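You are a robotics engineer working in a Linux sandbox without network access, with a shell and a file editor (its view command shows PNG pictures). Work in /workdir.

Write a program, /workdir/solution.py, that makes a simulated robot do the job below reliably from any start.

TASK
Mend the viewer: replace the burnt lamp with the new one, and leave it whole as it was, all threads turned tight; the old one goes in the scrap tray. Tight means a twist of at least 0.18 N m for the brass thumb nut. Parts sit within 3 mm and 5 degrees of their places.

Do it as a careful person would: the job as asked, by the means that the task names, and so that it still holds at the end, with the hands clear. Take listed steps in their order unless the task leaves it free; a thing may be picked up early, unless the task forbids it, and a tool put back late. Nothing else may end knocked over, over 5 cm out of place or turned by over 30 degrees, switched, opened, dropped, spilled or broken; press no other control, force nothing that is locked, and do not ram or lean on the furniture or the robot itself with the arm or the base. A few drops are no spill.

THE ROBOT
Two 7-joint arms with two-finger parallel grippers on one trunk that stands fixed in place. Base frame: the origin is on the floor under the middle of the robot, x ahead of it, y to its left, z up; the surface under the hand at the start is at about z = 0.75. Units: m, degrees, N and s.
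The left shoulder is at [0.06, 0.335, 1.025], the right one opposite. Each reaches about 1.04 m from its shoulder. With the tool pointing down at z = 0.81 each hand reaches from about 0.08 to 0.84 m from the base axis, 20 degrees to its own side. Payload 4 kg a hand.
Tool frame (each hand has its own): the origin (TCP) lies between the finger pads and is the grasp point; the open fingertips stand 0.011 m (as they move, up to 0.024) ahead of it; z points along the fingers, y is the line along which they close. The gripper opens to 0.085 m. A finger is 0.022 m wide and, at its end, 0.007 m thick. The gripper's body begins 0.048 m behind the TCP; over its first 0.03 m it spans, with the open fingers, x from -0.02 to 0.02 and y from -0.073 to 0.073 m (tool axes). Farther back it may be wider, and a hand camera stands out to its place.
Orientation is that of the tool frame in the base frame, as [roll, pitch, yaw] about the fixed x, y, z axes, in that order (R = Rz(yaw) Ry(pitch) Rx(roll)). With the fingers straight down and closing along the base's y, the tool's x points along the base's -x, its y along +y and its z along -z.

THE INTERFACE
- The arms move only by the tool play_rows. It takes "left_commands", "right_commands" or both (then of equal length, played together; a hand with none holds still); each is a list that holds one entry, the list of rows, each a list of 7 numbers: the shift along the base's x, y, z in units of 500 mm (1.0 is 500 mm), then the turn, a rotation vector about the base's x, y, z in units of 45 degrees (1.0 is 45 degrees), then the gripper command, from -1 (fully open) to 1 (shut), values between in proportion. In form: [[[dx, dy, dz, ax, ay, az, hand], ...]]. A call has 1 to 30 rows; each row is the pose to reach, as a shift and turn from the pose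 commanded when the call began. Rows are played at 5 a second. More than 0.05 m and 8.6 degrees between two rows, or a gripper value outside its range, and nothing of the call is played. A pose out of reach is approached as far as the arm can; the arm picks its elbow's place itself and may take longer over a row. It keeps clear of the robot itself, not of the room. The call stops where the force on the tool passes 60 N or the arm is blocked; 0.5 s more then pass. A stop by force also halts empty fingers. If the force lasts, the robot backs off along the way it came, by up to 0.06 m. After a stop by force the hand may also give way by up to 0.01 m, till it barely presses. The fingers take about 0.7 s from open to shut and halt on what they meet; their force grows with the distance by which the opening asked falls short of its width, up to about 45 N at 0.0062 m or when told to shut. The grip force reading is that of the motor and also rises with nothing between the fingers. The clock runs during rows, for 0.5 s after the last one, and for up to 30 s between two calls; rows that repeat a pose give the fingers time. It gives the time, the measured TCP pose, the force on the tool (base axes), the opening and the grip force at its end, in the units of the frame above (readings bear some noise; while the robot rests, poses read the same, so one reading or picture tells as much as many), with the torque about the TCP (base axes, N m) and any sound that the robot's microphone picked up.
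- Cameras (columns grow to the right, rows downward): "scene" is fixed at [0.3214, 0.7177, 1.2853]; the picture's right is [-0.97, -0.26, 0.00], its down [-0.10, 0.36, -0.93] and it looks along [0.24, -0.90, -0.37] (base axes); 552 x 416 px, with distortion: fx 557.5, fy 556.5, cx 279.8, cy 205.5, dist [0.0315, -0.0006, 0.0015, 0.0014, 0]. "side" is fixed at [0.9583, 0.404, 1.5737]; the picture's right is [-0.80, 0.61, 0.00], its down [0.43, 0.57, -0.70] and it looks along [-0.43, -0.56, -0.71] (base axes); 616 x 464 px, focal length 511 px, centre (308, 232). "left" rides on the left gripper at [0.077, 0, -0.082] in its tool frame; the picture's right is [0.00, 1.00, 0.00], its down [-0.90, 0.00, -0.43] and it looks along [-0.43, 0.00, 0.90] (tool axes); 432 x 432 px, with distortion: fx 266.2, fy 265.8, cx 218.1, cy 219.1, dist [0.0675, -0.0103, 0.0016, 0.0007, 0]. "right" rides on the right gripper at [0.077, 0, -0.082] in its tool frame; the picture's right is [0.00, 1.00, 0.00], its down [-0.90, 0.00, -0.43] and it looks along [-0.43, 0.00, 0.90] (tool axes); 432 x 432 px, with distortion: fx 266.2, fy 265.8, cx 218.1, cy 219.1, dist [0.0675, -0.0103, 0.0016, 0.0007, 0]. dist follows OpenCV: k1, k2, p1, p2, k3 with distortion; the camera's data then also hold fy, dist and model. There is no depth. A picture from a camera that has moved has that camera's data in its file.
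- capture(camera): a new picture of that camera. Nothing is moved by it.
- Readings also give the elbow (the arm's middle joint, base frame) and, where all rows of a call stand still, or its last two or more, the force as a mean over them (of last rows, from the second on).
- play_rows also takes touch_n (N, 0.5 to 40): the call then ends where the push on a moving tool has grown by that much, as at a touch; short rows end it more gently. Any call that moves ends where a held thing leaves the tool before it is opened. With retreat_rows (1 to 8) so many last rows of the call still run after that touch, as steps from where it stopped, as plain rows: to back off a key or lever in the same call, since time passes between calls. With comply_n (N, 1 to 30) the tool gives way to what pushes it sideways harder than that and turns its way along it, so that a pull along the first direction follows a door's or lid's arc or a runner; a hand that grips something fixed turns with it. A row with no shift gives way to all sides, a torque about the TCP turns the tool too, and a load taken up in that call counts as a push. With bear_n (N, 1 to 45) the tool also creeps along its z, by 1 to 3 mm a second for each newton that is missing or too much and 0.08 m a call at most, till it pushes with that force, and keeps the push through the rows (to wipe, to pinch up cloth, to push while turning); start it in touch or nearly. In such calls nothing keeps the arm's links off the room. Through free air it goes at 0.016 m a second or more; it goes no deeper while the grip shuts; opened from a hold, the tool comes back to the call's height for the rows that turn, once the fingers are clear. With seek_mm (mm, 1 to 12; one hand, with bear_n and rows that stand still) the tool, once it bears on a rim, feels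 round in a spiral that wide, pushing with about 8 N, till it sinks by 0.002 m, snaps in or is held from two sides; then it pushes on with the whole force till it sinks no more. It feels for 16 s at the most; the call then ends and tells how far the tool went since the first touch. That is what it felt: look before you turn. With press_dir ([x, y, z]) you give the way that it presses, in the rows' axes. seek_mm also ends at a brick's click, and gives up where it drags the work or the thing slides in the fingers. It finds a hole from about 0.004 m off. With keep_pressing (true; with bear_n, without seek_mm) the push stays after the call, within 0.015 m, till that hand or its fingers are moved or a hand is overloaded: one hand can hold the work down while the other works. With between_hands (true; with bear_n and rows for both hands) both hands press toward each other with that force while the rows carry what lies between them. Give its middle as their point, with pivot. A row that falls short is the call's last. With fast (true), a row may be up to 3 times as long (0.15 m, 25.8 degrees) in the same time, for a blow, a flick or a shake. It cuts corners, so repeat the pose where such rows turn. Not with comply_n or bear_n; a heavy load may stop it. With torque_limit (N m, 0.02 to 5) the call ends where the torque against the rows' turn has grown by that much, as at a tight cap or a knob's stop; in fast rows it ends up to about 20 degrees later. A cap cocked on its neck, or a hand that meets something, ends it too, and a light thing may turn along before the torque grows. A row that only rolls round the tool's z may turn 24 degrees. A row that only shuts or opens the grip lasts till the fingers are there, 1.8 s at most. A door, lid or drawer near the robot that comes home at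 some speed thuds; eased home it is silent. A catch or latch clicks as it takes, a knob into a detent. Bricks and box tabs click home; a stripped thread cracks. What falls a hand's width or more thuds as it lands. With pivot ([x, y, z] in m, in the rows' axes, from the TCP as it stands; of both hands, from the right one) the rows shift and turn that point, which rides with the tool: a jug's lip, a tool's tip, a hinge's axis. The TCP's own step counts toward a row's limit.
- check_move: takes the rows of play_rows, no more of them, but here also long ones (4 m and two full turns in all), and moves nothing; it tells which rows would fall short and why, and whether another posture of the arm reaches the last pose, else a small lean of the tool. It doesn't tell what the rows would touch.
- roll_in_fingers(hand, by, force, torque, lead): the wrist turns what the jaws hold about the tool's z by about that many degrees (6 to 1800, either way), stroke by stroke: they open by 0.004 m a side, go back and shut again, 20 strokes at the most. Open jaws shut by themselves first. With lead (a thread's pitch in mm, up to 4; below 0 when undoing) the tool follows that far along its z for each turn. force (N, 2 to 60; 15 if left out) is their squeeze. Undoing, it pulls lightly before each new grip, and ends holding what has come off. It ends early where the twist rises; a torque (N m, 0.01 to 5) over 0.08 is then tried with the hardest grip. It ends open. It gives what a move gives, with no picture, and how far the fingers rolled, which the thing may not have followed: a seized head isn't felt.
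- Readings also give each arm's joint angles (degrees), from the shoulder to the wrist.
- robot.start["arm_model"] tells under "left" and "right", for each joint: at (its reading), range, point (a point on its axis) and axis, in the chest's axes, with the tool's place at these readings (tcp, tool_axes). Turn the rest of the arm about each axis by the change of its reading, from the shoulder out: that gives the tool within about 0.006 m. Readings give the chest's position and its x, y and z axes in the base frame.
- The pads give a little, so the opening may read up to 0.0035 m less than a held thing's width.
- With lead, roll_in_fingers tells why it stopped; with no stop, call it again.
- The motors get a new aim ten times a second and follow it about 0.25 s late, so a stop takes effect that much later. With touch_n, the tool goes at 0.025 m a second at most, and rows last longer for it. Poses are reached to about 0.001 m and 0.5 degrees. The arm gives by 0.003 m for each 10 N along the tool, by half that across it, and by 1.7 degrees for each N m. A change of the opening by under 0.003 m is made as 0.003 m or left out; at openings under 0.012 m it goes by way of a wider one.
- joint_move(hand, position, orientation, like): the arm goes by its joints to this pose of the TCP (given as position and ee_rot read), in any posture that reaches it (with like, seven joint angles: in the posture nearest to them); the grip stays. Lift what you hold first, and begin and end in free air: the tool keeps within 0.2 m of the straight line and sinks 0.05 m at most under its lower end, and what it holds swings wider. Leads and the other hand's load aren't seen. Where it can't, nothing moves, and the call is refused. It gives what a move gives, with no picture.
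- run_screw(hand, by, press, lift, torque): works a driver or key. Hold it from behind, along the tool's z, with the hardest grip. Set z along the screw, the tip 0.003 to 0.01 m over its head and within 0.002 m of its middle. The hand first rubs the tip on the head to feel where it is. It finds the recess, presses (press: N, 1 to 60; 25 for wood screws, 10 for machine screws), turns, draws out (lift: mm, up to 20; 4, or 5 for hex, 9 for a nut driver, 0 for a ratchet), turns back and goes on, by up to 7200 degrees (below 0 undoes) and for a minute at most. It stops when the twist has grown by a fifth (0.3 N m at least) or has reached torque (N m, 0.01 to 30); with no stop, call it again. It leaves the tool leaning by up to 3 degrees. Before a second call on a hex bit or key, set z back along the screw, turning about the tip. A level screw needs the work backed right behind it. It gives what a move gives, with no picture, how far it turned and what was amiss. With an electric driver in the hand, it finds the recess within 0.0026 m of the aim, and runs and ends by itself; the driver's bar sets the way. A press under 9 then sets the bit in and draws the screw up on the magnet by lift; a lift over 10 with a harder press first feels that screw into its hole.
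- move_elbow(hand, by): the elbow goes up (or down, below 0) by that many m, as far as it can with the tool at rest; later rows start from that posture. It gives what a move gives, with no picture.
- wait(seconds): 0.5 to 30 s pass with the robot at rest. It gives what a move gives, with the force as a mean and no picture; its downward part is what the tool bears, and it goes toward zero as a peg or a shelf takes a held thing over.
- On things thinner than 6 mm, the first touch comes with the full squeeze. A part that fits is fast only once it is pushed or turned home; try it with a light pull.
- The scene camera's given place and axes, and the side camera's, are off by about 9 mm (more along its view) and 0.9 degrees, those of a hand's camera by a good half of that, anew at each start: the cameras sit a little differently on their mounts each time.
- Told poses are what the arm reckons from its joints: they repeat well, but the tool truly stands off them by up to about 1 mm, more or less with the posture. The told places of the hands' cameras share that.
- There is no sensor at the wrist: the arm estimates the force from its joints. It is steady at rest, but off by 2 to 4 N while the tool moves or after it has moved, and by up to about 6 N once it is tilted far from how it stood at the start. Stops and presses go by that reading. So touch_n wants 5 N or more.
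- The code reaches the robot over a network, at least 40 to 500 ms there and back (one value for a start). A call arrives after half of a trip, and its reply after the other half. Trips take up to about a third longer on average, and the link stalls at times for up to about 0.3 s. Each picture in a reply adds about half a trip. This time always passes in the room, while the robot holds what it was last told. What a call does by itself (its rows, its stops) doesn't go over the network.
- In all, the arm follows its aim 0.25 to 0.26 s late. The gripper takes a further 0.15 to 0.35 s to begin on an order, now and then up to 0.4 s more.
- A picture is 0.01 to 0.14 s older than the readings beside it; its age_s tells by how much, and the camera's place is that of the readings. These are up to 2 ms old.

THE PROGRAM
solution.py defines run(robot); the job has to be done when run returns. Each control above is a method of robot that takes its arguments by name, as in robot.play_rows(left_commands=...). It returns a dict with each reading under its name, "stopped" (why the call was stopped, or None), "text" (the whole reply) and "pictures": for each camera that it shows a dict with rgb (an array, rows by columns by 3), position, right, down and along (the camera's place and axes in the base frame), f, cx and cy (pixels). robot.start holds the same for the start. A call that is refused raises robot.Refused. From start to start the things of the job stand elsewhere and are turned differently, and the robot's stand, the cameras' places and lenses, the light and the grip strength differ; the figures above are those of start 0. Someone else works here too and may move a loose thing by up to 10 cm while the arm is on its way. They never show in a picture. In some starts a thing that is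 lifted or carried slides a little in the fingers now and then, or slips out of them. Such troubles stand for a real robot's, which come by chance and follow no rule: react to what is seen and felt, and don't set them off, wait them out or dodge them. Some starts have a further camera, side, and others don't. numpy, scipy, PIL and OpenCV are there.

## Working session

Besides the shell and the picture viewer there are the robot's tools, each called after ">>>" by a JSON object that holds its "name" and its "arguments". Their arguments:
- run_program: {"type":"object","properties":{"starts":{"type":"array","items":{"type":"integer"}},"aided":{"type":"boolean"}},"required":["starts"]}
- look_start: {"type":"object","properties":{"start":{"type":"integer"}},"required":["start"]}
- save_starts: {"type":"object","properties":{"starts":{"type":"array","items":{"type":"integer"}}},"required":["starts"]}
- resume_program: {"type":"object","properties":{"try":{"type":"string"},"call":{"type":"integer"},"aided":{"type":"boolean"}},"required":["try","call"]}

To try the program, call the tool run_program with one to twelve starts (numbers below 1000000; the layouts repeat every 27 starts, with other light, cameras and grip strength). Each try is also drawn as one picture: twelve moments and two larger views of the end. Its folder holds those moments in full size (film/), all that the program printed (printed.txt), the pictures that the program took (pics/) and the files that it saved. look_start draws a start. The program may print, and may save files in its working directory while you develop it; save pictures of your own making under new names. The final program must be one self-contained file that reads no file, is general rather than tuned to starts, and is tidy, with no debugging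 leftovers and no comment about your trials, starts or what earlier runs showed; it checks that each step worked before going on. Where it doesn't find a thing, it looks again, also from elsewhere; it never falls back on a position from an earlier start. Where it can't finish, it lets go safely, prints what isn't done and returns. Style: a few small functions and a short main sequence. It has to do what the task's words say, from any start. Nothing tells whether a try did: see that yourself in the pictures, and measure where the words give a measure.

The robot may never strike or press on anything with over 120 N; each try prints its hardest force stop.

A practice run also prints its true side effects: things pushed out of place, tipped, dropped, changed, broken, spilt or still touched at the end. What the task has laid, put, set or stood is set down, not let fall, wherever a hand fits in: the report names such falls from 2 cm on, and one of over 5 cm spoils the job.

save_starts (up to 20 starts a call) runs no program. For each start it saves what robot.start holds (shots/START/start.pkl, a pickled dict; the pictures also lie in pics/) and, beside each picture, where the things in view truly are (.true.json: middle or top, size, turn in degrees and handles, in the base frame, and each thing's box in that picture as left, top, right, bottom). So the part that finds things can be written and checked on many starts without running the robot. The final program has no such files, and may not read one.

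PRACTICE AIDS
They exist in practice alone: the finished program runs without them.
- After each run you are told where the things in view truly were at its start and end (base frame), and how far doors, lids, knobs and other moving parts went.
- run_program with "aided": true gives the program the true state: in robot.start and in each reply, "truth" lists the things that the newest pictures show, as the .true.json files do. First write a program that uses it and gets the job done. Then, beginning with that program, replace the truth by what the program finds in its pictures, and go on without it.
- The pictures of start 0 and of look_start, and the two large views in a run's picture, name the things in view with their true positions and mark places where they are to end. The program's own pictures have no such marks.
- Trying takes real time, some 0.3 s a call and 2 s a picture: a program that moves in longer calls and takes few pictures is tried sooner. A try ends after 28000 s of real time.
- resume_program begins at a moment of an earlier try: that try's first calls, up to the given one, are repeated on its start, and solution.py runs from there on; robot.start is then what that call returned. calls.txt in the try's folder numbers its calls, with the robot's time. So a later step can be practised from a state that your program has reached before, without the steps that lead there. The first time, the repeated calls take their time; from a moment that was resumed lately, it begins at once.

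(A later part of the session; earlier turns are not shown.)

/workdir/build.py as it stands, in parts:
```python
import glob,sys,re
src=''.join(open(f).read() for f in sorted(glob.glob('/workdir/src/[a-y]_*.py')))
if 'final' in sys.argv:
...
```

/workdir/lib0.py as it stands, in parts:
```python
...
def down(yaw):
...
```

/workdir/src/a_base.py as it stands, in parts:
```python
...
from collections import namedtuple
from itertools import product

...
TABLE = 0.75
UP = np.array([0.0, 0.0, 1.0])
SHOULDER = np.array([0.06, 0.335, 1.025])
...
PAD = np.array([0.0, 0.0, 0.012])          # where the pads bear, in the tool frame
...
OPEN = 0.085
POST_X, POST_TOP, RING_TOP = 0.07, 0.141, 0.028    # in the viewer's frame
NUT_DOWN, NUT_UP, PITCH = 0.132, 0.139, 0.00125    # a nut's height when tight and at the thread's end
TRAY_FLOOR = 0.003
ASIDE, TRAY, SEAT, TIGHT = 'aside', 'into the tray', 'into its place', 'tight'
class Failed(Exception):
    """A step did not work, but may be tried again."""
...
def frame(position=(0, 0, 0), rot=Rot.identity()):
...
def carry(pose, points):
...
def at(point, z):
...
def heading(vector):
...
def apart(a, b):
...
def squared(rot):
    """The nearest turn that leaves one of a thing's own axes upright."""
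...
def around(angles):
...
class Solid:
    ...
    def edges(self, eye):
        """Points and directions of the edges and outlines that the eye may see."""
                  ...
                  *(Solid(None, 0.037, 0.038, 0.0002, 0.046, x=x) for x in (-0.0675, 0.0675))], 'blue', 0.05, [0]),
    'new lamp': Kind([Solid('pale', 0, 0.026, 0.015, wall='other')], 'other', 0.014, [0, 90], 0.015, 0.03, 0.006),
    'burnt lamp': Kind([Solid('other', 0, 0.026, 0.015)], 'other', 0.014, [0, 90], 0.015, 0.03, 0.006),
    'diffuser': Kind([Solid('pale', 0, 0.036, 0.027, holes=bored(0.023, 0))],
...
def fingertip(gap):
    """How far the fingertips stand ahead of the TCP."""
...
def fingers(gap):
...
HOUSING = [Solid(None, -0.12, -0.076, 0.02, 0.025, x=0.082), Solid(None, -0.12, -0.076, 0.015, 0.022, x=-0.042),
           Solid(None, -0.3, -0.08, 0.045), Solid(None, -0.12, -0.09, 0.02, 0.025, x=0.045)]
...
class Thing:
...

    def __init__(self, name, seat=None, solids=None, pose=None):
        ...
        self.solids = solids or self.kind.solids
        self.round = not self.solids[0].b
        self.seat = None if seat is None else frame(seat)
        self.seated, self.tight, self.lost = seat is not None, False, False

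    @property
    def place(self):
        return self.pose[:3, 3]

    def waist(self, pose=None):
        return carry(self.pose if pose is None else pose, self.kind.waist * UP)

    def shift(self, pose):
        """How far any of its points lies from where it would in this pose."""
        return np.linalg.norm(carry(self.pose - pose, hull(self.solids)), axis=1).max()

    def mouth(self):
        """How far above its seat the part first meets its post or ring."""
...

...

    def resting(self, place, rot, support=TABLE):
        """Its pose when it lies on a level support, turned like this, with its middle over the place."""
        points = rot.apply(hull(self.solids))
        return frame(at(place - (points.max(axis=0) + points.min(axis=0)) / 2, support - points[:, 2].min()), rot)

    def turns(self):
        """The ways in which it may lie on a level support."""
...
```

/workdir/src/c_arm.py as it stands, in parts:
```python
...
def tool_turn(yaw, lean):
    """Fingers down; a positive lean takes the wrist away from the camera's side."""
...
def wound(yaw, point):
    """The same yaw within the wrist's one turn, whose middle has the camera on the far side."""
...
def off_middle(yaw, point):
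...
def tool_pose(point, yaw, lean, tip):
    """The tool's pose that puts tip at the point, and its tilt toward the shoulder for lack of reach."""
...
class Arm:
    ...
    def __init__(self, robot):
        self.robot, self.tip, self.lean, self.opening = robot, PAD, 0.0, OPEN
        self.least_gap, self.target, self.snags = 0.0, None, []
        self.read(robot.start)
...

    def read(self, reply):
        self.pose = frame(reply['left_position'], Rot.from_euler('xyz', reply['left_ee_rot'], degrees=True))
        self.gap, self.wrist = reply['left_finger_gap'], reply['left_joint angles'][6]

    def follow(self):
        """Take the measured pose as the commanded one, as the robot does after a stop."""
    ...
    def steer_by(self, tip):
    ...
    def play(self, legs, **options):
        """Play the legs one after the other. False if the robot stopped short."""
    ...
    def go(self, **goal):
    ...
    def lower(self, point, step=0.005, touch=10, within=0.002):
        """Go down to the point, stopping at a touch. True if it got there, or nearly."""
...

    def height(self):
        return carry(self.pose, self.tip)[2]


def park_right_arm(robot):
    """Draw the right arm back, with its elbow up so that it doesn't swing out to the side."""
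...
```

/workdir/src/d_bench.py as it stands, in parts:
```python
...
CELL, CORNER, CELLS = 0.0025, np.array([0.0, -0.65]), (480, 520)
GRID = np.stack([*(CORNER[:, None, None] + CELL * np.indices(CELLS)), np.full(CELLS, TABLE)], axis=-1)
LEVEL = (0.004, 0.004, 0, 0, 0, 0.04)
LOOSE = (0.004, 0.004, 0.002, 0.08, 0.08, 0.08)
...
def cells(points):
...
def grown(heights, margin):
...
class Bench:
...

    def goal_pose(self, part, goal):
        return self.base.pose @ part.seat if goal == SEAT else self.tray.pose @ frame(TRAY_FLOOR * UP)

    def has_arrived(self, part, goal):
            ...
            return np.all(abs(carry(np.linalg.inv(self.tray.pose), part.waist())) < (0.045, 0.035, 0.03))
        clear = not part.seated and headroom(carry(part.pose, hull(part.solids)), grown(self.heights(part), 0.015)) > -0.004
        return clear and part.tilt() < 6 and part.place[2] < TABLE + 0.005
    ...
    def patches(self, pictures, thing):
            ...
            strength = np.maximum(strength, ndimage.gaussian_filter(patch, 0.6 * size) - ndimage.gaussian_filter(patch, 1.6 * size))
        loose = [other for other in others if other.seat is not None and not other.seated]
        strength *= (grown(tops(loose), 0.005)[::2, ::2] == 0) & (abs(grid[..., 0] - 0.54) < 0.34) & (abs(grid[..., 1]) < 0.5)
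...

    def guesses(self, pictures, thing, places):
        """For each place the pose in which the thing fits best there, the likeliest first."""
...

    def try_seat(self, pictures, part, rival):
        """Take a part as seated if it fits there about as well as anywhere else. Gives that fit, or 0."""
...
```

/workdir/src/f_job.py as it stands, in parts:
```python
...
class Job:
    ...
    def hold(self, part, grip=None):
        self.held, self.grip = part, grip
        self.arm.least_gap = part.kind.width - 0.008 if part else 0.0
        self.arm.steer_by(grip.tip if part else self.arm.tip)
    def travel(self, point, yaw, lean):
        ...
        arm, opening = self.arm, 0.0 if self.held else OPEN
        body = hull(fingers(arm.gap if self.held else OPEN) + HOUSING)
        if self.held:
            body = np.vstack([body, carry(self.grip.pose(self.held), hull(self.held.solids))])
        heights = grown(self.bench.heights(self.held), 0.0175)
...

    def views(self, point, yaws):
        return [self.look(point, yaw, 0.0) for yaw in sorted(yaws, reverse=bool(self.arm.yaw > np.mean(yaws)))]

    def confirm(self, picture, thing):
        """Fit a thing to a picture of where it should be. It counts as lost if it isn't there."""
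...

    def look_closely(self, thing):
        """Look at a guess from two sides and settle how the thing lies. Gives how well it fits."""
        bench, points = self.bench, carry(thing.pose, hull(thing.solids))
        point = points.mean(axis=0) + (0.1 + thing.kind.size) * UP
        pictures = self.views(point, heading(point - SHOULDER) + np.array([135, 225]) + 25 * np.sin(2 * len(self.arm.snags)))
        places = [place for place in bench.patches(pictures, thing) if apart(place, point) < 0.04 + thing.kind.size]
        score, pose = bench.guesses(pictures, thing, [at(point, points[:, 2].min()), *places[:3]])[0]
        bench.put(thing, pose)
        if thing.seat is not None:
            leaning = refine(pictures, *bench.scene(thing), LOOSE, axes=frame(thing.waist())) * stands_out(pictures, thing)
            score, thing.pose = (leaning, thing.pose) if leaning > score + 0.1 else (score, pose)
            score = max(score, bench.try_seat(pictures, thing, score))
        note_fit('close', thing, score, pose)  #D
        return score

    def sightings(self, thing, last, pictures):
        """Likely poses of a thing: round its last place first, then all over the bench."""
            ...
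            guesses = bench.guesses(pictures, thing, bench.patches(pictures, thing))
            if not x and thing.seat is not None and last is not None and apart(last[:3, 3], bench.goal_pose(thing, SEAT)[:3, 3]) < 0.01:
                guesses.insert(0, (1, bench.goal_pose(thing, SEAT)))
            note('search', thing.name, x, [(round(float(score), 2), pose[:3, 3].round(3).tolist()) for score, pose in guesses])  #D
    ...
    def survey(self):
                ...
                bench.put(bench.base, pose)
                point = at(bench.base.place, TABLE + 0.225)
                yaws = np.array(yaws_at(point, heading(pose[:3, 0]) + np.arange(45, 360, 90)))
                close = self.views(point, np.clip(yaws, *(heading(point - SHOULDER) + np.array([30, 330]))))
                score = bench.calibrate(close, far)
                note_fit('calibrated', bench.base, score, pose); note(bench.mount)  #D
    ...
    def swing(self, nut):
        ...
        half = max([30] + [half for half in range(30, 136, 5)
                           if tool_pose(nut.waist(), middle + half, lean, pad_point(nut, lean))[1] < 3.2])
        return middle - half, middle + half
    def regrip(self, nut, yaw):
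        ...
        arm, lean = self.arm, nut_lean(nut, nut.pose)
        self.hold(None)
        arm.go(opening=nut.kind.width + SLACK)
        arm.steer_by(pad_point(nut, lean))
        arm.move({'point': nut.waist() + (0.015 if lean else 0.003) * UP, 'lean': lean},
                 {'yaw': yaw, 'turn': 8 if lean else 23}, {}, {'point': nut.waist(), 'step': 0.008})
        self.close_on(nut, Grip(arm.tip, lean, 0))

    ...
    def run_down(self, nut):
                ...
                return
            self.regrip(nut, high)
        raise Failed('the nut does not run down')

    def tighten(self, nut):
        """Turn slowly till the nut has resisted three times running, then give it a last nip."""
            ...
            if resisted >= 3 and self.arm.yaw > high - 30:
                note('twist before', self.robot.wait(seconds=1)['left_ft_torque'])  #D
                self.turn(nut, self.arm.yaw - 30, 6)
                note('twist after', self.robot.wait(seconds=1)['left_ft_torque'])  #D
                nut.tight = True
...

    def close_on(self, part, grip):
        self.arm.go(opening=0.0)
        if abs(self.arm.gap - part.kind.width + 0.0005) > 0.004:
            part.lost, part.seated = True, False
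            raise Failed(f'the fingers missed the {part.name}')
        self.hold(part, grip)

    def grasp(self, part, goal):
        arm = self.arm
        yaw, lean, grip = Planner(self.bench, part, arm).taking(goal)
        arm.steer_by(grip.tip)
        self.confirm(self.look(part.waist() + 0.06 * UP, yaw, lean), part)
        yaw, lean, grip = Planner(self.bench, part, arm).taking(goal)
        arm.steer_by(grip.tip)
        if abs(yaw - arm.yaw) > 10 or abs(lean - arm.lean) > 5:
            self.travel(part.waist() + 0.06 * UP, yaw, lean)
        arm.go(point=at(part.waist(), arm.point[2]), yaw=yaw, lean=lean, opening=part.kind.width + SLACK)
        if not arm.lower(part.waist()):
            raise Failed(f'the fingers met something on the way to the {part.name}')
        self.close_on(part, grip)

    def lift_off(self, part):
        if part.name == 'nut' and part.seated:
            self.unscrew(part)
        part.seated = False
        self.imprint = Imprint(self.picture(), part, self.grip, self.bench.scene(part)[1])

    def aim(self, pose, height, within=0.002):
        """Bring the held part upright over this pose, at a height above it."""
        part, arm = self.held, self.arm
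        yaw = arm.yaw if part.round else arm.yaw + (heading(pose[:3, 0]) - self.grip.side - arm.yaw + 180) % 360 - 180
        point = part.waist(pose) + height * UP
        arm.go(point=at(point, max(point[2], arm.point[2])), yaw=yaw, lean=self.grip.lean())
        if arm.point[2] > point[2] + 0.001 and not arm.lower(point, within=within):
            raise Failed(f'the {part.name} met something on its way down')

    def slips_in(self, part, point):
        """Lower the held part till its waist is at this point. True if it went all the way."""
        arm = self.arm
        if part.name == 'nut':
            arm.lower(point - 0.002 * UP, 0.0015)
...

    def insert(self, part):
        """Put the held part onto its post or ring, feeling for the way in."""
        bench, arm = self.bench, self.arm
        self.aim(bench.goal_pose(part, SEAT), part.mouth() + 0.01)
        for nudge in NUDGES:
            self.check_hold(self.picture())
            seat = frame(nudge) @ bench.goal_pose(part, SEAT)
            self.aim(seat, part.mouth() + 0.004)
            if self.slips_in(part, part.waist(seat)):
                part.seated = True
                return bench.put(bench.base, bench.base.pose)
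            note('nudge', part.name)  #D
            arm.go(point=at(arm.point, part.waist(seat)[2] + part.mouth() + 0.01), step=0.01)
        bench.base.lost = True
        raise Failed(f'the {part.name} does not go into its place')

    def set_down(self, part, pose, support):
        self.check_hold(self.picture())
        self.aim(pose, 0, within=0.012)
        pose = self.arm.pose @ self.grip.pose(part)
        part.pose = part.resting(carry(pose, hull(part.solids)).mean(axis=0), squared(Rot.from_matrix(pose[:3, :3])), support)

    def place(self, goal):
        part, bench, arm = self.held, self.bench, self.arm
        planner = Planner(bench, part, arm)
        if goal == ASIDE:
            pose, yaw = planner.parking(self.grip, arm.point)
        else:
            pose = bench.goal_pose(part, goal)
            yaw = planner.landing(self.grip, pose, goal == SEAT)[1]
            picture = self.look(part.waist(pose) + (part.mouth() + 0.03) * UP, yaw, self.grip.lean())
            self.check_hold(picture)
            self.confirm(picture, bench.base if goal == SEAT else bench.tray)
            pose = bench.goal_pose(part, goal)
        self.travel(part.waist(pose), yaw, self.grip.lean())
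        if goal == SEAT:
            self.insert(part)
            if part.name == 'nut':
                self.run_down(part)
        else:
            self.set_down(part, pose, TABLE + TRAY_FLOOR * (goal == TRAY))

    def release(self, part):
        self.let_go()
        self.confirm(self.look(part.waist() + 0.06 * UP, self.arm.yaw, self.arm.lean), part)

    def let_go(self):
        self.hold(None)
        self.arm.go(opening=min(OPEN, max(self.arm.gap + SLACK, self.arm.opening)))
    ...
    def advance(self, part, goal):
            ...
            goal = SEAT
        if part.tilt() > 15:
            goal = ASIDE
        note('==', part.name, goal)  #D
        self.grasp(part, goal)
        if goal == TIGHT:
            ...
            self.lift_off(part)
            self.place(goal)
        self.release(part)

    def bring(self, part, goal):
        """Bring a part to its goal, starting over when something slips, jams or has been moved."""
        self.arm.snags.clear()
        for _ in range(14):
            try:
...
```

```bash
cd /workdir; cp -r src v/src_015; cat > src/e_plan.py <<'E'


# ---------------------------------------------------------------- planning

SLACK = 0.014    # how much wider than a part the fingers open
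LEANS = (0, 10, -10, 20, -20, 30, -30, -38, 42, 52)
FINGERTIP = fingertip(0.0) * UP


class Grip(namedtuple('Grip', 'tip rot width lean')):
    """How a part sits in the fingers: its waist and its turn in the tool frame, its width
    between them, and the hand's lean for setting it down."""

    def pose(self, part):
        return frame(self.tip, self.rot) @ frame(-part.kind.waist * UP)

    def landed(self, yaw):
        """The part's turn when the hand sets it down at this yaw."""
        return tool_turn(yaw, self.lean) * self.rot


class Imprint:
    """The edges of a part as the camera saw them when it had just been gripped."""

    def __init__(self, picture, part, grip, others):
        points, across = picture.edges([part], others)
        pixels = picture.project(points)
        found, clear = picture.nearest_edges(pixels, across, 3)
        keep = clear > 0.6
        self.part, self.grip, self.points = part, grip, carry(np.linalg.inv(part.pose), points[keep])
        self.across, self.offsets, self.down = across[keep], (found - pixels)[keep], -picture.hand.pose[2, :3]
        self.strength = np.clip(picture.contrast(found[keep], self.across), 0.03, 0.15)

    def grip_in(self, picture):
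        """The grip that explains where these edges are now: the part may have sunk or tipped."""
        tip, rot, width, lean = self.grip
        slides = np.array(list(product([0, *np.arange(0.0015, 0.015, 0.0005)], np.arange(-16, 17, 2))))
        grips = [Grip(tip + sunk * self.down, Rot.from_euler('y', -tipped, degrees=True) * rot, width, lean + tipped)
                 for sunk, tipped in slides]
        points = np.array([carry(picture.hand.pose @ grip.pose(self.part), self.points) for grip in grips])
        shown = np.minimum(1, picture.contrast(picture.project(points) + self.offsets, self.across) / self.strength)
        scores = shown.sum(axis=1) / (len(self.points) + 1) - abs(slides) @ (4, 0.012) - 0.05 * slides.any(axis=1)
        note('hold', self.part.name, len(self.points), 'zero %.2f best %.2f' % (scores[8], scores.max()), slides[np.argmax(scores)] * (1000, 1))  #D
        return grips[np.argmax(scores)]


def pad_point(width, lean, room):
    """The point of the pads that leaves their lowest corner this much room under it."""
    sin, cos = np.sin(np.radians(lean)), np.cos(np.radians(lean))
    inset = 0.011 * min(1, room / (0.011 * abs(sin) + 0.003 * cos))
    return np.array([np.sign(sin) * (inset - 0.011), 0, fingertip(width) - (room - inset * abs(sin)) / cos])


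def grip_on(part, yaw, lean, shift=0.0, depth=0.012):
    """The grip of a hand that stands so, shifted along its pads and at most this deep under the waist."""
    kind, rot = part.kind, tool_turn(yaw, lean).inv() * part.rot
    closing = rot.inv().apply((0, 1, 0))
    square = closing * (1, 1, 0) if part.round and abs(closing[2]) < 0.7 else closing * (abs(closing) == abs(closing).max())
    rot = rot * Rot.from_rotvec(np.cross(square / np.linalg.norm(square), closing))
    room = min(depth, kind.room if part.tilt() < 45 else max(0.002, part.waist()[2] - part.body()[:, 2].min() - 0.0025))
    offset = tool_turn(0, lean).inv().apply((shift, 0, 0))
    if square[2]:
        offset += rot.apply((kind.waist - part.length / 2) * UP)
        return Grip(pad_point(part.length, lean, room) + offset, rot, part.length, 0.0 if part.round else lean)
    up = rot.apply(UP)
    leans = np.degrees(np.arctan2(up[0], -up[2])) + np.array([0, 90, -90, 180, -180])
    return Grip(pad_point(kind.width, lean, room) + offset, rot, kind.width, leans[abs(leans - 7) < 49][0])


def yaws_at(point, yaws=None):
    if yaws is None:
        return heading(point - SHOULDER) + np.arange(30, 331, 15)
    return [wound(yaw, point) for yaw in yaws]


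def grip_yaws(part):
    """The hand's yaws in which the pads close squarely on the part: across it or on its ends."""
    x, y, z = part.pose[:3, :3].T
    if part.round and abs(z[2]) > 0.98:
        return yaws_at(part.waist())
    ways = [np.cross(UP, z), z] if part.round else [x, y, z] if part.name == 'bridge' else [y, z]
    return yaws_at(part.waist(), [heading(way) + side for way in ways if abs(way[2]) < 0.6 for side in (90, 270)])


def nut_lean(nut, seat):
    """The hand stands upright over a nut, unless it is too far away for that."""
    tilt = tool_pose(at(seat[:3, 3], TABLE + NUT_UP + nut.kind.waist), 0, 0, PAD)[1]
    return 0.0 if tilt < 3 else 1.75 * tilt


@cache
def hand_hull(gap):
    return hull(fingers(gap) + HOUSING)


def cheapest(ways):
    """The way of least cost, which comes first in each; None if none will do."""
    return min((way for way in ways if way[0] < np.inf), key=lambda way: way[0], default=None)


class Planner:
    """Chooses how the hand stands when it takes a part and when it sets it down."""

    def __init__(self, bench, part, arm):
        self.bench, self.part, self.arm = bench, part, arm
        self.heights = bench.heights(part)
        self.maps = [grown(self.heights, margin) for margin in (0.0025, 0.0075, 0.015)]

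    def clearance(self, height):
        """For each cell the distance to whatever stands higher than this."""
        return cv2.distanceTransform(np.uint8(self.heights < TABLE + height), cv2.DIST_L2, 3) * CELL

    def snags(self, pose):
        """How often something has just gone wrong with the hand about like this."""
        return sum(np.linalg.norm(carry(pose - snag, hand_hull(0.0)[::20]), axis=1).max() < 0.08 for snag in self.arm.snags)

    def cost(self, point, yaw, lean, grip, seated=False):
        """How awkward it is for the hand to stand so."""
        pose = tool_pose(point, yaw, lean, grip.tip)[0]
        points = carry(pose, hand_hull(grip.width + SLACK))
        tight = [headroom(points, heights) < 0.001 for heights in self.maps]
        lifted = at(point, TABLE + POST_TOP + self.part.kind.waist) if self.part.seat[0, 3] or not self.part.round else point
        tilt = tool_pose(lifted if seated else point + 0.02 * UP, yaw, lean, grip.tip)[1]
        if tight[0] or tilt > 11 or off_middle(yaw, point) > 156:
            return np.inf
        return (3 * tight[1] + 0.7 * tight[2] + 2 * self.snags(pose) ** 2 + 0.4 * tilt ** 2 + abs(lean) / 15
                + (off_middle(yaw, point) / 140) ** 4 + abs(yaw - self.arm.yaw) / 500)

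    def taking(self, goal):
        """The cost, the yaw, the lean and the grip for taking the part to this goal; None if there is no way."""
        part, leans, shifts = self.part, LEANS, [0, 0.007, -0.007] + [0.045, -0.045] * (self.part.name == 'plate')
        if goal == SEAT and part.tilt() > 6:
            return None
        if part.name == 'nut' and (part.seated or goal == SEAT):
            leans = [nut_lean(part, self.bench.seat_of(part))]
        best = self.best_grip(goal, leans, [(0, 0.012)])
        if not part.seated and goal != SEAT and (not best or self.arm.snags[1:]):
            best = self.best_grip(goal, leans, list(product(shifts, (0.012, 0.004))))
        note('plan', part.name, goal, best and (best[:3], best[3].tip, best[3].width, best[3].lean))  #D
        return best

    def best_grip(self, goal, leans, variants):
        part, ways, best = self.part, [], None
        for yaw, lean, (shift, depth) in product(grip_yaws(part), leans, variants):
            grip = grip_on(part, yaw, lean, shift, depth)
            over = 0 if goal == TRAY else 1 - grip.landed(0).apply(UP)[2]
            cost = self.cost(part.waist(), yaw, lean, grip, part.seated) + abs(grip.lean) / 15
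            ways.append((cost + 25 * over + 2 * bool(shift) + 2 * (depth < 0.012), yaw, lean, grip))
        for cost, yaw, lean, grip in sorted(ways, key=lambda way: way[0]):
            if cost < (best[0] if best else np.inf):
                landing = self.landing(grip, goal) if goal in (SEAT, TRAY) else [0]
                best = cheapest(filter(None, [best, landing and (cost + landing[0], yaw, lean, grip)]))
        return best

    def resting(self, grip, place, yaw, support):
        """The held part's pose when it is set down there, or just above if the fingers reach lower."""
        pose = self.part.resting(place, grip.landed(yaw), support)
        depth = -tool_turn(0, grip.lean).apply(hand_hull(grip.width + SLACK) - grip.tip)[:, 2].min()
        return frame(max(0, support + 0.0015 + depth - self.part.waist(pose)[2]) * UP) @ pose

    def landing(self, grip, goal):
        """The cost, the part's pose and the hand's yaw for setting it down; None if there is no way."""
        part, seat, tray = self.part, self.bench.seat_of(self.part), self.bench.tray.place
        if goal == ASIDE:
            return cheapest(self.parkings(grip))
        if goal == TRAY:
            ways = [(self.resting(grip, tray, yaw, TABLE + TRAY_FLOOR), yaw) for yaw in yaws_at(tray)]
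        else:
            lengthwise = [heading(seat[:3, 0]) - heading(grip.landed(0).apply((1, 0, 0)))]
            ways = [(seat, yaw) for yaw in yaws_at(seat[:3, 3], None if part.round else lengthwise)]
        return cheapest((self.cost(part.waist(pose), yaw, grip.lean, grip, goal == SEAT), pose, yaw) for pose, yaw in ways)

    def parkings(self, grip):
        """Ways to set the part on the free mat. One that lies over needs room to be stood up there."""
        part, low, tall = self.part, self.clearance(0.001), self.clearance(0.065)
        spots = GRID[::6, ::6].reshape(-1, 3)
        spots = spots[(abs(np.linalg.norm((spots - SHOULDER)[:, :2], axis=1) - 0.51) < 0.17) & (low[cells(spots)] > 0.03)]
        for yaw in range(0, 360, 30):
            pose = self.resting(grip, np.zeros(3), yaw, TABLE)
            under = cells(spots[:, None] + part.body(pose)[::3])
            costs = (100 * np.maximum(0, 0.055 - low[under].min(axis=1)) + 30 * np.maximum(0, 0.09 - tall[under].min(axis=1))
                     + 20 * np.maximum(0, 0.38 - spots[:, 0]) + 6 * np.linalg.norm((spots - self.arm.point)[:, :2], axis=1))
            order = [index for index in np.argsort(costs) if low[under][index].min() > 0.015]
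            for index in order[:12] + order[12::15]:
                there = frame(at(spots[index], 0)) @ pose
                point = part.waist(there)
                cost = costs[index] + self.cost(point, wound(yaw, point), grip.lean, grip)
                if pose[2, 2] < 0.7:
                    cost += min(20, *(self.cost(point + 0.004 * UP, wound(heading(pose[:3, 2]) + side, point), lean, grip._replace(tip=PAD))
                                      for side, lean in ((0, 52), (180, -38))))
                yield cost, there, wound(yaw, point)

    def shoves(self):
        """Ways to push the part into the open with shut fingers: the cost, start, end, yaw and lean."""
        body, own, low = self.part.body(), tops([self.part]), self.clearance(0.001)
        beside, resting = grown(own, 0.0175), min(0, headroom(body, self.heights))
        for way in around(np.radians(np.arange(0, 360, 15))):
            line = body.mean(axis=0) + np.arange(-0.12, 0.07, 0.005)[:, None] * way
            path = line[max(0, np.argmax(beside[cells(line)] > 0) - 1):][:13]
            if min(headroom(body + far * way, self.heights) for far in (0.015, 0.03, 0.045)) < resting - 0.004:
                continue
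            for yaw, lean in product(yaws_at(path[0], heading(way) + np.arange(0, 360, 90)), (0, 25, -25)):
                poses = [tool_pose(point, yaw, lean, FINGERTIP)[0] for point in path[::3]]
                rise = 0.003 - min(headroom(carry(pose, hand_hull(0.0)), self.maps[0]) for pose in poses)
                start, end = path[[0, -1]] + rise * UP
                if own[cells(path)].max() > start[2] + 0.005 and off_middle(yaw, start) < 156:
                    cost = 2 * self.snags(tool_pose(end, yaw, lean, FINGERTIP)[0]) + abs(lean) / 25 + 20 * start[2]
                    yield cost - 100 * low[cells(body + 0.04 * way)].mean(), start, end, yaw, lean
E
python3 - <<'E'
import re
def sub(f,a,b,n=1):
    s=open(f).read(); assert s.count(a)>=1,(f,a); 
    if n: assert s.count(a)==n,(f,a,s.count(a))
    open(f,'w').write(s.replace(a,b))
A,B,C,D,F=['src/'+x for x in ('a_base.py','b_vision.py','c_arm.py','d_bench.py','f_job.py')]
sub(A,"from itertools import product","from functools import cache\nfrom itertools import product")
sub(A,"""        self.round = not self.solids[0].b
""","""        self.round, self.length = not self.solids[0].b, self.solids[-1].high
""")
sub(A,"""    def waist(self, pose=None):
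        return carry(self.pose if pose is None else pose, self.kind.waist * UP)
""","""    @property
    def rot(self):
        return Rot.from_matrix(self.pose[:3, :3])

    def waist(self, pose=None):
        return carry(self.pose if pose is None else pose, self.kind.waist * UP)

    def body(self, pose=None):
        return carry(self.pose if pose is None else pose, self.hull)
""")
sub(A,"from functools import cache","from functools import cache, cached_property")
sub(A,"""    @property
    def place(self):""","""    @cached_property
    def hull(self):
        return hull(self.solids)

    @property
    def place(self):""")
sub(A,"np.linalg.norm(carry(self.pose - pose, hull(self.solids)), axis=1).max()","np.linalg.norm(self.body() - self.body(pose), axis=1).max()")
sub(A,"rot.apply(hull(self.solids))","rot.apply(self.hull)")
sub(B,"carry(thing.pose, hull(thing.solids))","thing.body()")
sub(D,"carry(part.pose, hull(part.solids))","part.body()")
sub(D,"""    def goal_pose(self, part, goal):
        return self.base.pose @ part.seat if goal == SEAT else self.tray.pose @ frame(TRAY_FLOOR * UP)
""","""    def seat_of(self, part):
        return self.base.pose @ part.seat
""")
# arm
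sub(C,"""        self.least_gap, self.target, self.snags = 0.0, None, []""","""        self.least_gap, self.target, self.snags, self.cramped = 0.0, np.eye(4), [], False""")
sub(C,"""        self.gap, self.wrist = reply['left_finger_gap'], reply['left_joint angles'][6]
""","""        self.gap, (*_, bend, self.wrist) = reply['left_finger_gap'], reply['left_joint angles']
        self.cramped |= bend < 0 or 'out of reach' in reply.get('text', '')
""")
sub(C,"""    def height(self):""","""    def go_home(self):
        \"\"\"Rise and take the start's posture again: with the wrist flipped over, the hand can't turn as planned.\"\"\"
        start = self.robot.start
        self.play([{'point': at(self.point, max(1.08, self.point[2]))}])
        self.read(self.robot.joint_move(hand='left', position=start['left_position'], orientation=start['left_ee_rot'],
                                        like=start['left_joint angles']))
        self.lean, self.cramped = 0.0, False
        self.follow()
        note('home', self.point, self.yaw)  #D

    def height(self):""")
# job
sub(F,"self.arm.least_gap = part.kind.width - 0.008 if part else 0.0","self.arm.least_gap = grip.width - 0.008 if part else 0.0")
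sub(F,"""        body = hull(fingers(arm.gap if self.held else OPEN) + HOUSING)
        if self.held:
            body = np.vstack([body, carry(self.grip.pose(self.held), hull(self.held.solids))])""",
"""        body = hand_hull(self.grip.width if self.held else OPEN)
        if self.held:
            body = np.vstack([body, self.held.body(self.grip.pose(self.held))])""")
sub(F,"carry(thing.pose, hull(thing.solids))","thing.body()")
sub(F,"""apart(last[:3, 3], bench.goal_pose(thing, SEAT)[:3, 3]) < 0.01:
                guesses.insert(0, (1, bench.goal_pose(thing, SEAT)))""","""apart(last[:3, 3], bench.seat_of(thing)[:3, 3]) < 0.01:
                guesses.insert(0, (1, bench.seat_of(thing)))""")
sub(F,"pad_point(nut, lean))[1] < 3.2])","grip_on(nut, 0, lean).tip)[1] < 3.2])")
sub(F,"""        self.hold(None)
        arm.go(opening=nut.kind.width + SLACK)
        arm.steer_by(pad_point(nut, lean))""","""        grip = grip_on(nut, yaw, lean)
        self.hold(None)
        arm.go(opening=grip.width + SLACK)
        arm.steer_by(grip.tip)""")
sub(F,"self.close_on(nut, Grip(arm.tip, lean, 0))","self.close_on(nut, grip)")
sub(F,"""                note('twist before', self.robot.wait(seconds=1)['left_ft_torque'])  #D
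                self.turn(nut, self.arm.yaw - 30, 6)
""","""                self.regrip(nut, high)
                note('twist before', self.robot.wait(seconds=1)['left_ft_torque'])  #D
                self.turn(nut, high - 60, 6)
""")
s=open(F).read()
i=s.index("    def close_on(self"); j=s.index("    def lift_off(self")
s=s[:i]+'''    def close_on(self, part, grip):
        self.arm.go(opening=0.0)
        if abs(self.arm.gap - grip.width + 0.0005) > (0.004 if part.tilt() < 6 else 0.006):
            part.lost, part.seated = True, False
            raise Failed(f'the fingers missed the {part.name}')
        self.hold(part, grip)

    def hover(self, part, goal):
        """Bring the open hand over the part as it is to take it. Gives the grip."""
        way = Planner(self.bench, part, self.arm).taking(goal)
        if not way:
            raise Failed(f'there is no room to take the {part.name}')
        _, yaw, lean, grip = way
        self.arm.steer_by(grip.tip)
        if apart(self.arm.point, part.waist()) > 0.01 or abs(yaw - self.arm.yaw) > 10 or abs(lean - self.arm.lean) > 5:
            self.travel(part.waist() + 0.06 * UP, yaw, lean)
        return yaw, lean, grip

    def grasp(self, part, goal):
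        arm = self.arm
        self.confirm(self.look(part.waist() + 0.06 * UP, *self.hover(part, goal)[:2]), part)
        yaw, lean, grip = self.hover(part, goal)
        arm.go(point=at(part.waist(), arm.point[2]), yaw=yaw, lean=lean, opening=grip.width + SLACK)
        if not arm.lower(part.waist()):
            part.lost = not part.seated
            raise Failed(f'the fingers met something on the way to the {part.name}')
        self.close_on(part, grip)

    def shove(self, part):
        """Push a part that can't be gripped where it lies toward the open mat."""
        arm, way = self.arm, not part.seated and cheapest(Planner(self.bench, part, self.arm).shoves())
        part.lost, part.seated = True, False
        note('shove', part.name, way)  #D
        if not way:
            raise Failed(f'there is no room to take the {part.name}')
        _, start, end, yaw, lean = way
        arm.steer_by(FINGERTIP)
        self.travel(start, yaw, lean)
        arm.go(opening=0.0)
        if arm.lower(start):
            arm.play([{'point': end, 'step': 0.005}], touch_n=8)
        arm.snags.append(arm.target)
        arm.go(point=arm.point + 0.2 * (start - arm.point))
        arm.go(point=at(arm.point, part.body()[:, 2].max() + 0.03))

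'''+s[j:]
i=s.index("    def aim(self"); j=s.index("    def slips_in(self")
s=s[:i]+'''    def descend(self, point, within=0.002):
        """Bring the held part's waist over this point and down to it, with the part level."""
        arm = self.arm
        arm.go(point=at(point, max(point[2], arm.point[2])), lean=self.grip.lean)
        if arm.point[2] > point[2] + 0.001 and not arm.lower(point, within=within):
            raise Failed(f'the {self.held.name} met something on its way down')

'''+s[j:]
i=s.index("    def insert(self"); j=s.index("    def release(self")
s=s[:i]+'''    def insert(self, part):
        """Put the held part onto its post or ring, feeling for the way in."""
        bench, arm, point = self.bench, self.arm, part.waist(self.bench.seat_of(part))
        self.descend(point + (part.mouth() + 0.01) * UP)
        for nudge in NUDGES:
            self.check_hold(self.picture())
            self.descend(point + nudge + (part.mouth() + 0.004) * UP)
            if self.slips_in(part, point + nudge):
                part.seated = True
                return bench.put(bench.base, bench.base.pose)
            note('nudge', part.name)  #D
            arm.go(point=at(arm.point, point[2] + part.mouth() + 0.01), step=0.01)
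        bench.base.lost = True
        raise Failed(f'the {part.name} does not go into its place')

    def set_down(self, part, pose, support):
        arm, place = self.arm, part.body(pose).mean(axis=0)
        self.check_hold(self.picture())
        self.descend(part.waist(Planner(self.bench, part, arm).resting(self.grip, place, arm.yaw, support)), within=0.012)
        part.pose = arm.pose @ self.grip.pose(part)
        part.pose = part.resting(part.body().mean(axis=0), squared(part.rot), support)

    def landing(self, part, goal):
        way = Planner(self.bench, part, self.arm).landing(self.grip, goal)
        if not way:
            raise Failed(f'there is no room to set down the {part.name}')
        return way[1:]

    def place(self, goal):
        part, bench = self.held, self.bench
        if goal != ASIDE:
            pose, yaw = self.landing(part, goal)
            picture = self.look(part.waist(pose) + (part.mouth() + 0.03) * UP, yaw, self.grip.lean)
            self.check_hold(picture)
            self.confirm(picture, bench.base if goal == SEAT else bench.tray)
        pose, yaw = self.landing(part, goal)
        self.travel(part.waist(pose), yaw, self.grip.lean)
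        if goal == SEAT:
            self.insert(part)
            if part.name == 'nut':
                self.run_down(part)
        else:
            self.set_down(part, pose, TABLE + TRAY_FLOOR * (goal == TRAY))

'''+s[j:]
open(F,'w').write(s)
sub(F,"""            self.let_go()
        for thing in self.bench.things():""","""            self.let_go()
        if not self.held and self.arm.cramped:
            self.travel(self.arm.point + 0.01 * UP, self.arm.yaw, self.arm.lean) if False else None
            self.arm.go_home()
        for thing in self.bench.things():""")
sub(F,"            self.travel(self.arm.point + 0.01 * UP, self.arm.yaw, self.arm.lean) if False else None\n","")
sub(F,"""        if part.tilt() > 15:
            goal = ASIDE
        note('==', part.name, goal)  #D
""","""        planner, lay_over = Planner(self.bench, part, self.arm), part.tilt() > 45
        goal = next((goal for goal in (goal, ASIDE) if planner.taking(goal)), None)
        note('==', part.name, goal)  #D
        if not goal:
            return self.shove(part)
""")
sub(F,"""            self.place(goal)
        self.release(part)
""","""            self.place(goal)
        self.release(part)
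        part.lost = lay_over and goal == ASIDE
""")
sub(F,"for _ in range(14):","for _ in range(20):")
E
grep -n 'goal_pose\|lean()\|NO_WAY\|\.cant\|\.side\b' src/*.py; python3 build.py; python3 -V; python3 -c "import scipy;print(scipy.__version__)"
```

```text
1393 lines
Python 3.13.15
1.16.1
```

```bash
cd /workdir; cat > ed.py <<'E'
A,B,C,D,E,F=['/workdir/src/'+x for x in ('a_base.py','b_vision.py','c_arm.py','d_bench.py','e_plan.py','f_job.py')]
def sub(f,a,b,n=1):
    s=open(f).read(); assert s.count(a)>=1,(f,a)
    if n: assert s.count(a)==n,(f,a,s.count(a))
    open(f,'w').write(s.replace(a,b))
def between(f,a,b,new):
    s=open(f).read(); i=s.index(a); j=s.index(b,i) if b else len(s)
    open(f,'w').write(s[:i]+new+s[j:])
E
python3 - <<'E'
from ed import *
between(F,"    def hover(self","        arm.go(point=at(part.waist(), arm.point[2])",'''    def taking(self, part, goal):
        way = Planner(self.bench, part, self.arm).taking(goal)
        if not way:
            raise Failed(f'there is no room to take the {part.name}')
        self.arm.steer_by(way[3].tip)
        return way[1:]

    def grasp(self, part, goal):
        arm, (yaw, lean, _) = self.arm, self.taking(part, goal)
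        self.confirm(self.look(part.waist() + 0.06 * UP, yaw, lean), part)
        yaw, lean, grip = self.taking(part, goal)
        if abs(yaw - arm.yaw) > 10 or abs(lean - arm.lean) > 5:
            self.travel(part.waist() + 0.06 * UP, yaw, lean)
''')
between(F,"    def views(self","    def confirm(self",'''    def views(self, point, distance, stands):
        """Pictures with the fingers pointing at the point, from these yaws and leans."""
        stands = sorted(stands, reverse=bool(self.arm.yaw > np.mean(stands, axis=0)[0]))
        return [self.look(point - tool_turn(yaw, lean).apply(distance * UP), yaw, lean) for yaw, lean in stands]

''')
between(F,"    def look_closely(self","    def sightings(self",'''    def look_closely(self, thing):
        """Look at a guess from three sides and settle how the thing lies. Gives how well it fits."""
        bench, body = self.bench, thing.body()
        point = body.mean(axis=0)
        middle = heading(point - SHOULDER) + 180 + 25 * np.sin(2 * len(self.arm.snags))
        pictures = self.views(point, 0.1 + thing.kind.size, [(middle - 75, -12), (middle, 12), (middle + 75, -12)])
        places = [place for place in bench.patches(pictures, thing) if apart(place, point) < 0.04 + thing.kind.size]
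        score, pose = bench.guesses(pictures, thing, [at(point, body[:, 2].min()), *places[:2]])[0]
        bench.put(thing, pose)
        if thing.seat is not None:
            score = bench.try_leaning(pictures, thing, score)
            score = max(score, bench.try_seat(pictures, thing, score))
        note_fit('close', thing, score, pose)  #D
        return score

''')
sub(F,"""                point = at(bench.base.place, TABLE + 0.225)
                yaws = np.array(yaws_at(point, heading(pose[:3, 0]) + np.arange(45, 360, 90)))
                close = self.views(point, np.clip(yaws, *(heading(point - SHOULDER) + np.array([30, 330]))))
""","""                point = bench.base.place
                yaws = np.clip(yaws_at(point, heading(pose[:3, 0]) + np.arange(45, 360, 90)), *yaws_at(point)[[0, -1]])
                close = self.views(point, 0.225, [(yaw, 0.0) for yaw in yaws])
""")
between(D,"    def guesses(self","    def try_seat(self",'''    def best_pose(self, pictures, thing, poses, radius, slack=LEVEL):
        """How well the thing fits near the best of these poses, and where."""
        (group, others), tried, fitted = self.scene(thing), [], []
        for pose in poses:
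            self.put(thing, pose)
            tried.append((sweep(pictures, group, others, radius, 0.001 + 0.06 * radius), thing.pose))
        for _, pose in sorted(tried, key=lambda pair: -pair[0])[:4]:
            self.put(thing, pose)
            fit = refine(pictures, group, others, slack, frame(thing.waist()), spans=(6, 4, 2))
            fitted.append((fit * stands_out(pictures, thing), thing.pose))
        return max(fitted, key=lambda pair: pair[0])

    def guesses(self, pictures, thing, places):
        """For each place the level pose in which the thing fits best there, the likeliest first."""
        found, heights = [], grown(tops(self.scene(thing)[1]), thing.solids[0].a)
        for place in places:
            supports = {TABLE} if thing.seat is None else {TABLE, round(place[2], 3), round(max(TABLE, float(heights[cells(place)])), 3)}
            poses = [thing.resting(place, rot, support) for support in supports for rot in thing.turns()]
            found.append(self.best_pose(pictures, thing, poses, 0.004 + thing.kind.size))
        return sorted(found, key=lambda pair: -pair[0])

    def try_leaning(self, pictures, part, level_fit):
        """Take a part as leaning on something if it fits clearly better so. Gives the fit."""
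        level = best = level_fit + 0.1, part.pose
        for angle in (0.4, 0.2) if level_fit < 0.7 else ():
            body, rots = part.body(), [Rot.from_rotvec(angle * axis) * part.rot for axis in around(np.arange(8) * np.pi / 4)]
            poses = [part.resting(body.mean(axis=0), rot, support) for rot in [part.rot, *rots]
                     for support in {TABLE, round(body[:, 2].min(), 3)}]
            best = max(best, self.best_pose(pictures, part, poses, 0.012, LOOSE), key=lambda pair: pair[0])
            part.pose = best[1]
        return level_fit if best is level else best[0]

''')
sub(D,"""        loose = [other for other in others if other.seat is not None and not other.seated]""",
"""        loose = [other for other in others if other.seat is not None and (not other.seated or other.name == thing.name)]""")
sub(A,"'other', 0.014, [0, 90], 0.015, 0.03, 0.006),\n    'burnt","'other', 0.014, [0, 90, 180], 0.015, 0.03, 0.006),\n    'burnt")
E
cat > exp1.py <<'E'

# ---- experiment: lay the new lamp over, look at its ends, stand it up again
def run(robot):
    job = Job(robot); b=job.bench; arm=job.arm
    park_right_arm(robot); job.survey()
    part=b.new_lamp
    def tip(part):
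        pl=Planner(b,part,arm); ways=[]
        for yaw in grip_yaws(part):
            for lean in (-38,52):
                g=grip_on(part,yaw,lean)
                if g.width!=part.kind.width: continue
                g=g._replace(lean=14-lean)
                ways.append((pl.cost(part.waist(),yaw,lean,g)+20*(1+g.landed(0).apply(UP)[2]),yaw,lean,g))
        c,yaw,lean,g=cheapest(ways); note('tip',c,yaw,lean)
        arm.steer_by(g.tip); job.travel(part.waist()+0.06*UP,yaw,lean)
        arm.go(point=at(part.waist(), arm.point[2]), yaw=yaw, lean=lean, opening=g.width + SLACK); arm.lower(part.waist()); job.close_on(part,g)
        job.lift_off(part); job.place(ASIDE); job.let_go(); part.lost=True; job.sort_out()
    job.advance(part,ASIDE)
    tip(part)
    p=part.body().mean(axis=0); h=heading(part.pose[:3,2])
    for y in (h,h+180): job.views(p,0.06,[(wound(y,p),-35)])
    tip(part)
    p=part.body().mean(axis=0); job.views(p,0.03,[(heading(p-SHOULDER)+180,20)])
    arm.go_home()
    job.bring(part,ASIDE)
    job.withdraw()
E
python3 build.py exp1.py
```

```text
1435 lines
```

>>> {"name": "run_program", "arguments": {"starts": [3,12], "aided": true}}

```text
start 3: the program ran to its end; ended at 244 s after 106 calls; force stops 0; side effects: none; picture: runs/016_start3/film.png
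truly, at the start (base frame, m): viewer base middle [0.561, 0.024, 0.821], turned -165.0 degrees; lamp middle [0.643, 0.178, 0.763], turned 99.0 degrees; white diffuser middle [0.561, 0.024, 0.79], turned -165.0 degrees; stage plate middle [0.561, 0.024, 0.814], turned -165.0 degrees; camera bridge middle [0.561, 0.024, 0.901], turned -165.0 degrees; black spacer sleeve middle [0.628, 0.042, 0.845], turned -165.0 degrees; black spacer sleeve middle [0.493, 0.006, 0.845], turned -165.0 degrees; brass thumb nut middle [0.628, 0.042, 0.889], turned -165.0 degrees; brass thumb nut middle [0.493, 0.006, 0.889], turned -165.0 degrees; scrap tray top [0.52, -0.215, 0.753], turned 90.0 degrees; scrap tray middle [0.52, -0.215, 0.77], turned -90.0 degrees
truly, at the end (base frame, m): viewer base middle [0.561, 0.024, 0.821], turned -165.0 degrees; lamp middle [0.628, 0.233, 0.765], turned 30.0 degrees; white diffuser middle [0.561, 0.024, 0.79], turned -165.0 degrees; stage plate middle [0.561, 0.024, 0.814], turned -165.0 degrees; camera bridge middle [0.561, 0.024, 0.901], turned -165.0 degrees; black spacer sleeve middle [0.628, 0.042, 0.845], turned -165.0 degrees; black spacer sleeve middle [0.493, 0.006, 0.845], turned -165.0 degrees; brass thumb nut middle [0.628, 0.042, 0.889], turned -165.0 degrees; brass thumb nut middle [0.493, 0.006, 0.889], turned -165.0 degrees; scrap tray top [0.52, -0.215, 0.753], turned 90.0 degrees; scrap tray middle [0.52, -0.215, 0.77], turned -90.0 degrees
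CRASH

start 12: the program ran to its end; ended at 177 s after 93 calls; force stops 0; side effects: none; picture: runs/016_start12/film.png
truly, at the start (base frame, m): viewer base middle [0.488, 0.062, 0.821], turned -88.0 degrees; lamp middle [0.721, 0.161, 0.763], turned 169.0 degrees; white diffuser middle [0.488, 0.062, 0.79], turned -88.0 degrees; stage plate middle [0.488, 0.062, 0.814], turned -88.0 degrees; camera bridge middle [0.488, 0.062, 0.901], turned -88.0 degrees; black spacer sleeve middle [0.485, 0.132, 0.845], turned -88.0 degrees; black spacer sleeve middle [0.491, -0.008, 0.845], turned -88.0 degrees; brass thumb nut middle [0.485, 0.132, 0.889], turned -88.0 degrees; brass thumb nut middle [0.491, -0.008, 0.889], turned -88.0 degrees; scrap tray top [0.702, -0.034, 0.753], turned 76.0 degrees
truly, at the end (base frame, m): viewer base middle [0.488, 0.062, 0.821], turned -88.0 degrees; lamp middle [0.675, 0.161, 0.765], turned 150.0 degrees; white diffuser middle [0.488, 0.062, 0.79], turned -88.0 degrees; stage plate middle [0.488, 0.062, 0.814], turned -88.0 degrees; camera bridge middle [0.488, 0.062, 0.901], turned -88.0 degrees; black spacer sleeve middle [0.485, 0.132, 0.845], turned -88.0 degrees; black spacer sleeve middle [0.491, -0.008, 0.845], turned -88.0 degrees; brass thumb nut middle [0.485, 0.132, 0.889], turned -88.0 degrees; brass thumb nut middle [0.491, -0.008, 0.889], turned -88.0 degrees; scrap tray top [0.702, -0.034, 0.753], turned 76.0 degrees
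```

```bash
cd /workdir; for s in 3 12; do grep -v '^  m \|^ *\[' runs/016_start$s/log.txt | sed 's/  */ /g; s/np.float64//g' | cut -c1-200 | tail -n +10| tail -42; echo; done
```

```text
 pic 32 call 91
 pic 33 call 93
search new lamp 0.54 [(0.55, [0.626, 0.233, 0.776]), (0.36, [0.828, -0.3, 0.765]), (0.24, [0.251, -0.496, 0.765]), (0.17, [0.493, 0.005, 0.897]), (0.16, [0.575, -0.003, 0.947]), (0.0, [0.628, 0.046, 0
 pic 34 call 95
 pic 35 call 97
 pic 36 call 99
FIT close new lamp 0.43 [0.6267 0.2343 0.776 ] tilt 180.0 moved [0. 0. 0.] err [-1.3 1.3 -2. ] tilt 90 dyaw 0.0
 pic 37 call 101
 pic 38 call 103
 pic 39 call 105
FIT close new lamp 0.15 [ 0.8209 -0.2964 0.765 ] tilt 90.0 moved [0. 0. 0.] err [ 205.3 -525.5 0. ] tilt 90 dyaw 0.0
Traceback (most recent call last):
 File "solution.py", line 1434, in run
 try: _run(Recorder(robot)); note('END t',DEV['t'])
 ~~~~^^^^^^^^^^^^^^^^^
 File "solution.py", line 1391, in run
 tip(part)
 ~~~^^^^^^
 File "solution.py", line 1386, in tip
 job.lift_off(part); job.place(ASIDE); job.let_go(); part.lost=True; job.sort_out()
 ~~~~~~~~~~~~^^
 File "solution.py", line 1305, in sort_out
 self.search(thing)
 ~~~~~~~~~~~^^^^^^^
 File "solution.py", line 1051, in search
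 best = max(best, (self.look_closely(thing), thing.pose, thing.seated), key=lambda fit: fit[0])
 ~~~~~~~~~~~~~~~~~^^^^^^^
 File "solution.py", line 1022, in look_closely
 pictures = self.views(point, 0.1 + thing.kind.size, [(middle - 75, -12), (middle, 12), (middle + 75, -12)])
 File "solution.py", line 1000, in views
 return [self.look(point - tool_turn(yaw, lean).apply(distance * UP), yaw, lean) for yaw, lean in stands]
 ~~~~~~~~~^^^^^^^^^^^^^^^^^^^^^^^^^^^^^^^^^^^^^^^^^^^^^^^^^^^^^^^^^^^^^^
 File "solution.py", line 986, in look
 self.travel(point, yaw, lean)
 ~~~~~~~~~~~^^^^^^^^^^^^^^^^^^
 File "solution.py", line 972, in travel
 arm.move(*legs[1:])
 ~~~~~~~~^^^^^^^^^^^
 File "solution.py", line 531, in move
 raise Failed('the arm was stopped')
<run_path>.Failed: the arm was stopped


 pic 11 call 26
 pic 12 call 28
FIT close new lamp 0.75 [0.7215 0.1601 0.776 ] tilt 180.0 moved [0. 0. 0.] err [ 0.5 -0.9 0. ] tilt 0 dyaw 0.0
plan new lamp aside (((31.06374567266532), (225.192971906424), 52), array([-0.0021, 0. , 0.0207]), 0.03, (-37.99999999999997))
== new lamp aside
plan new lamp aside (((31.06374567266532), (225.192971906424), 52), array([-0.0021, 0. , 0.0207]), 0.03, (-37.99999999999997))
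 pic 13 call 30
FIT confirm new lamp 0.69 [0.7205 0.1593 0.776 ] tilt 180.0 moved [-1. -0.8 0. ] err [-0.5 -1.7 0. ] tilt 0 dyaw 0.0
plan new lamp aside (((31.033907229427154), (225.10732887131354), 52), array([-0.0021, 0. , 0.0207]), 0.03, (-37.99999999999997))
 pic 14 call 34
 pic 15 call 37
hold new lamp 52 zero 0.63 best 0.66 [2. 2.]
FIT held new lamp 0.00 [0.6809 0.1696 0.7881] tilt 88.0 moved [-1. -1.7 -0.5] err [-0.6 -2.7 0.5] tilt 90 dyaw 0.0
 pic 16 call 43
FIT confirm new lamp 0.66 [0.6825 0.172 0.765 ] tilt 90.0 moved [1. 1.1 0. ] err [-0.1 -1.3 -0. ] tilt 90 dyaw 0.0
tip 2.6195855846295513 239.8187915738601 -38
 pic 17 call 48
 pic 18 call 51
hold new lamp 52 zero 0.75 best 0.76 [ 2. -2.]
FIT held new lamp 0.00 [0.6754 0.1609 0.8 ] tilt 177.8 moved [ 0.7 1.3 -0. ] err [ 0.7 0.3 -1. ] tilt 0 dyaw 0.0
 pic 19 call 57
search new lamp None [(0.85, [0.675, 0.158, 0.776]), (0.18, [0.501, 0.057, 0.776]), (0.14, [0.758, 0.473, 0.75]), (0.12, [0.667, 0.482, 0.776]), (0.07, [0.473, 0.145, 0.765]), (0.0, [0.433, -0.06, 0.7
 pic 20 call 59
 pic 21 call 61
 pic 22 call 63
FIT close new lamp 0.76 [0.675 0.1572 0.75 ] tilt 0.0 moved [0. 0. 0.] err [-0. -0.8 0. ] tilt 0 dyaw 0.0
 pic 23 call 65
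 pic 24 call 67
tip 22.733445545597007 238.87453465121206 -38
 pic 25 call 72
 pic 26 call 75
hold new lamp 52 zero 0.72 best 0.72 [0. 0.]
FIT held new lamp 0.00 [0.6819 0.1708 0.7896] tilt 90.1 moved [0. 0. 0.] err [-0.7 -0.4 -0.4] tilt 90 dyaw 0.0
 pic 27 call 81
search new lamp None [(0.69, [0.676, 0.158, 0.75]), (0.2, [0.514, 0.436, 0.765]), (0.16, [0.488, 0.066, 0.835]), (0.12, [0.731, 0.501, 0.75]), (0.1, [0.759, 0.482, 0.776]), (0.0, [0.473, 0.144, 0.765]
 pic 28 call 83
 pic 29 call 85
 pic 30 call 87
FIT close new lamp 0.51 [0.6747 0.1595 0.75 ] tilt 0.0 moved [0. 0. 0.] err [-0.3 -1.5 -2. ] tilt 90 dyaw 0.0
 pic 31 call 89
home [0.4024 0.2149 1.0938] 0.10017453301381352
END t 176.5
```

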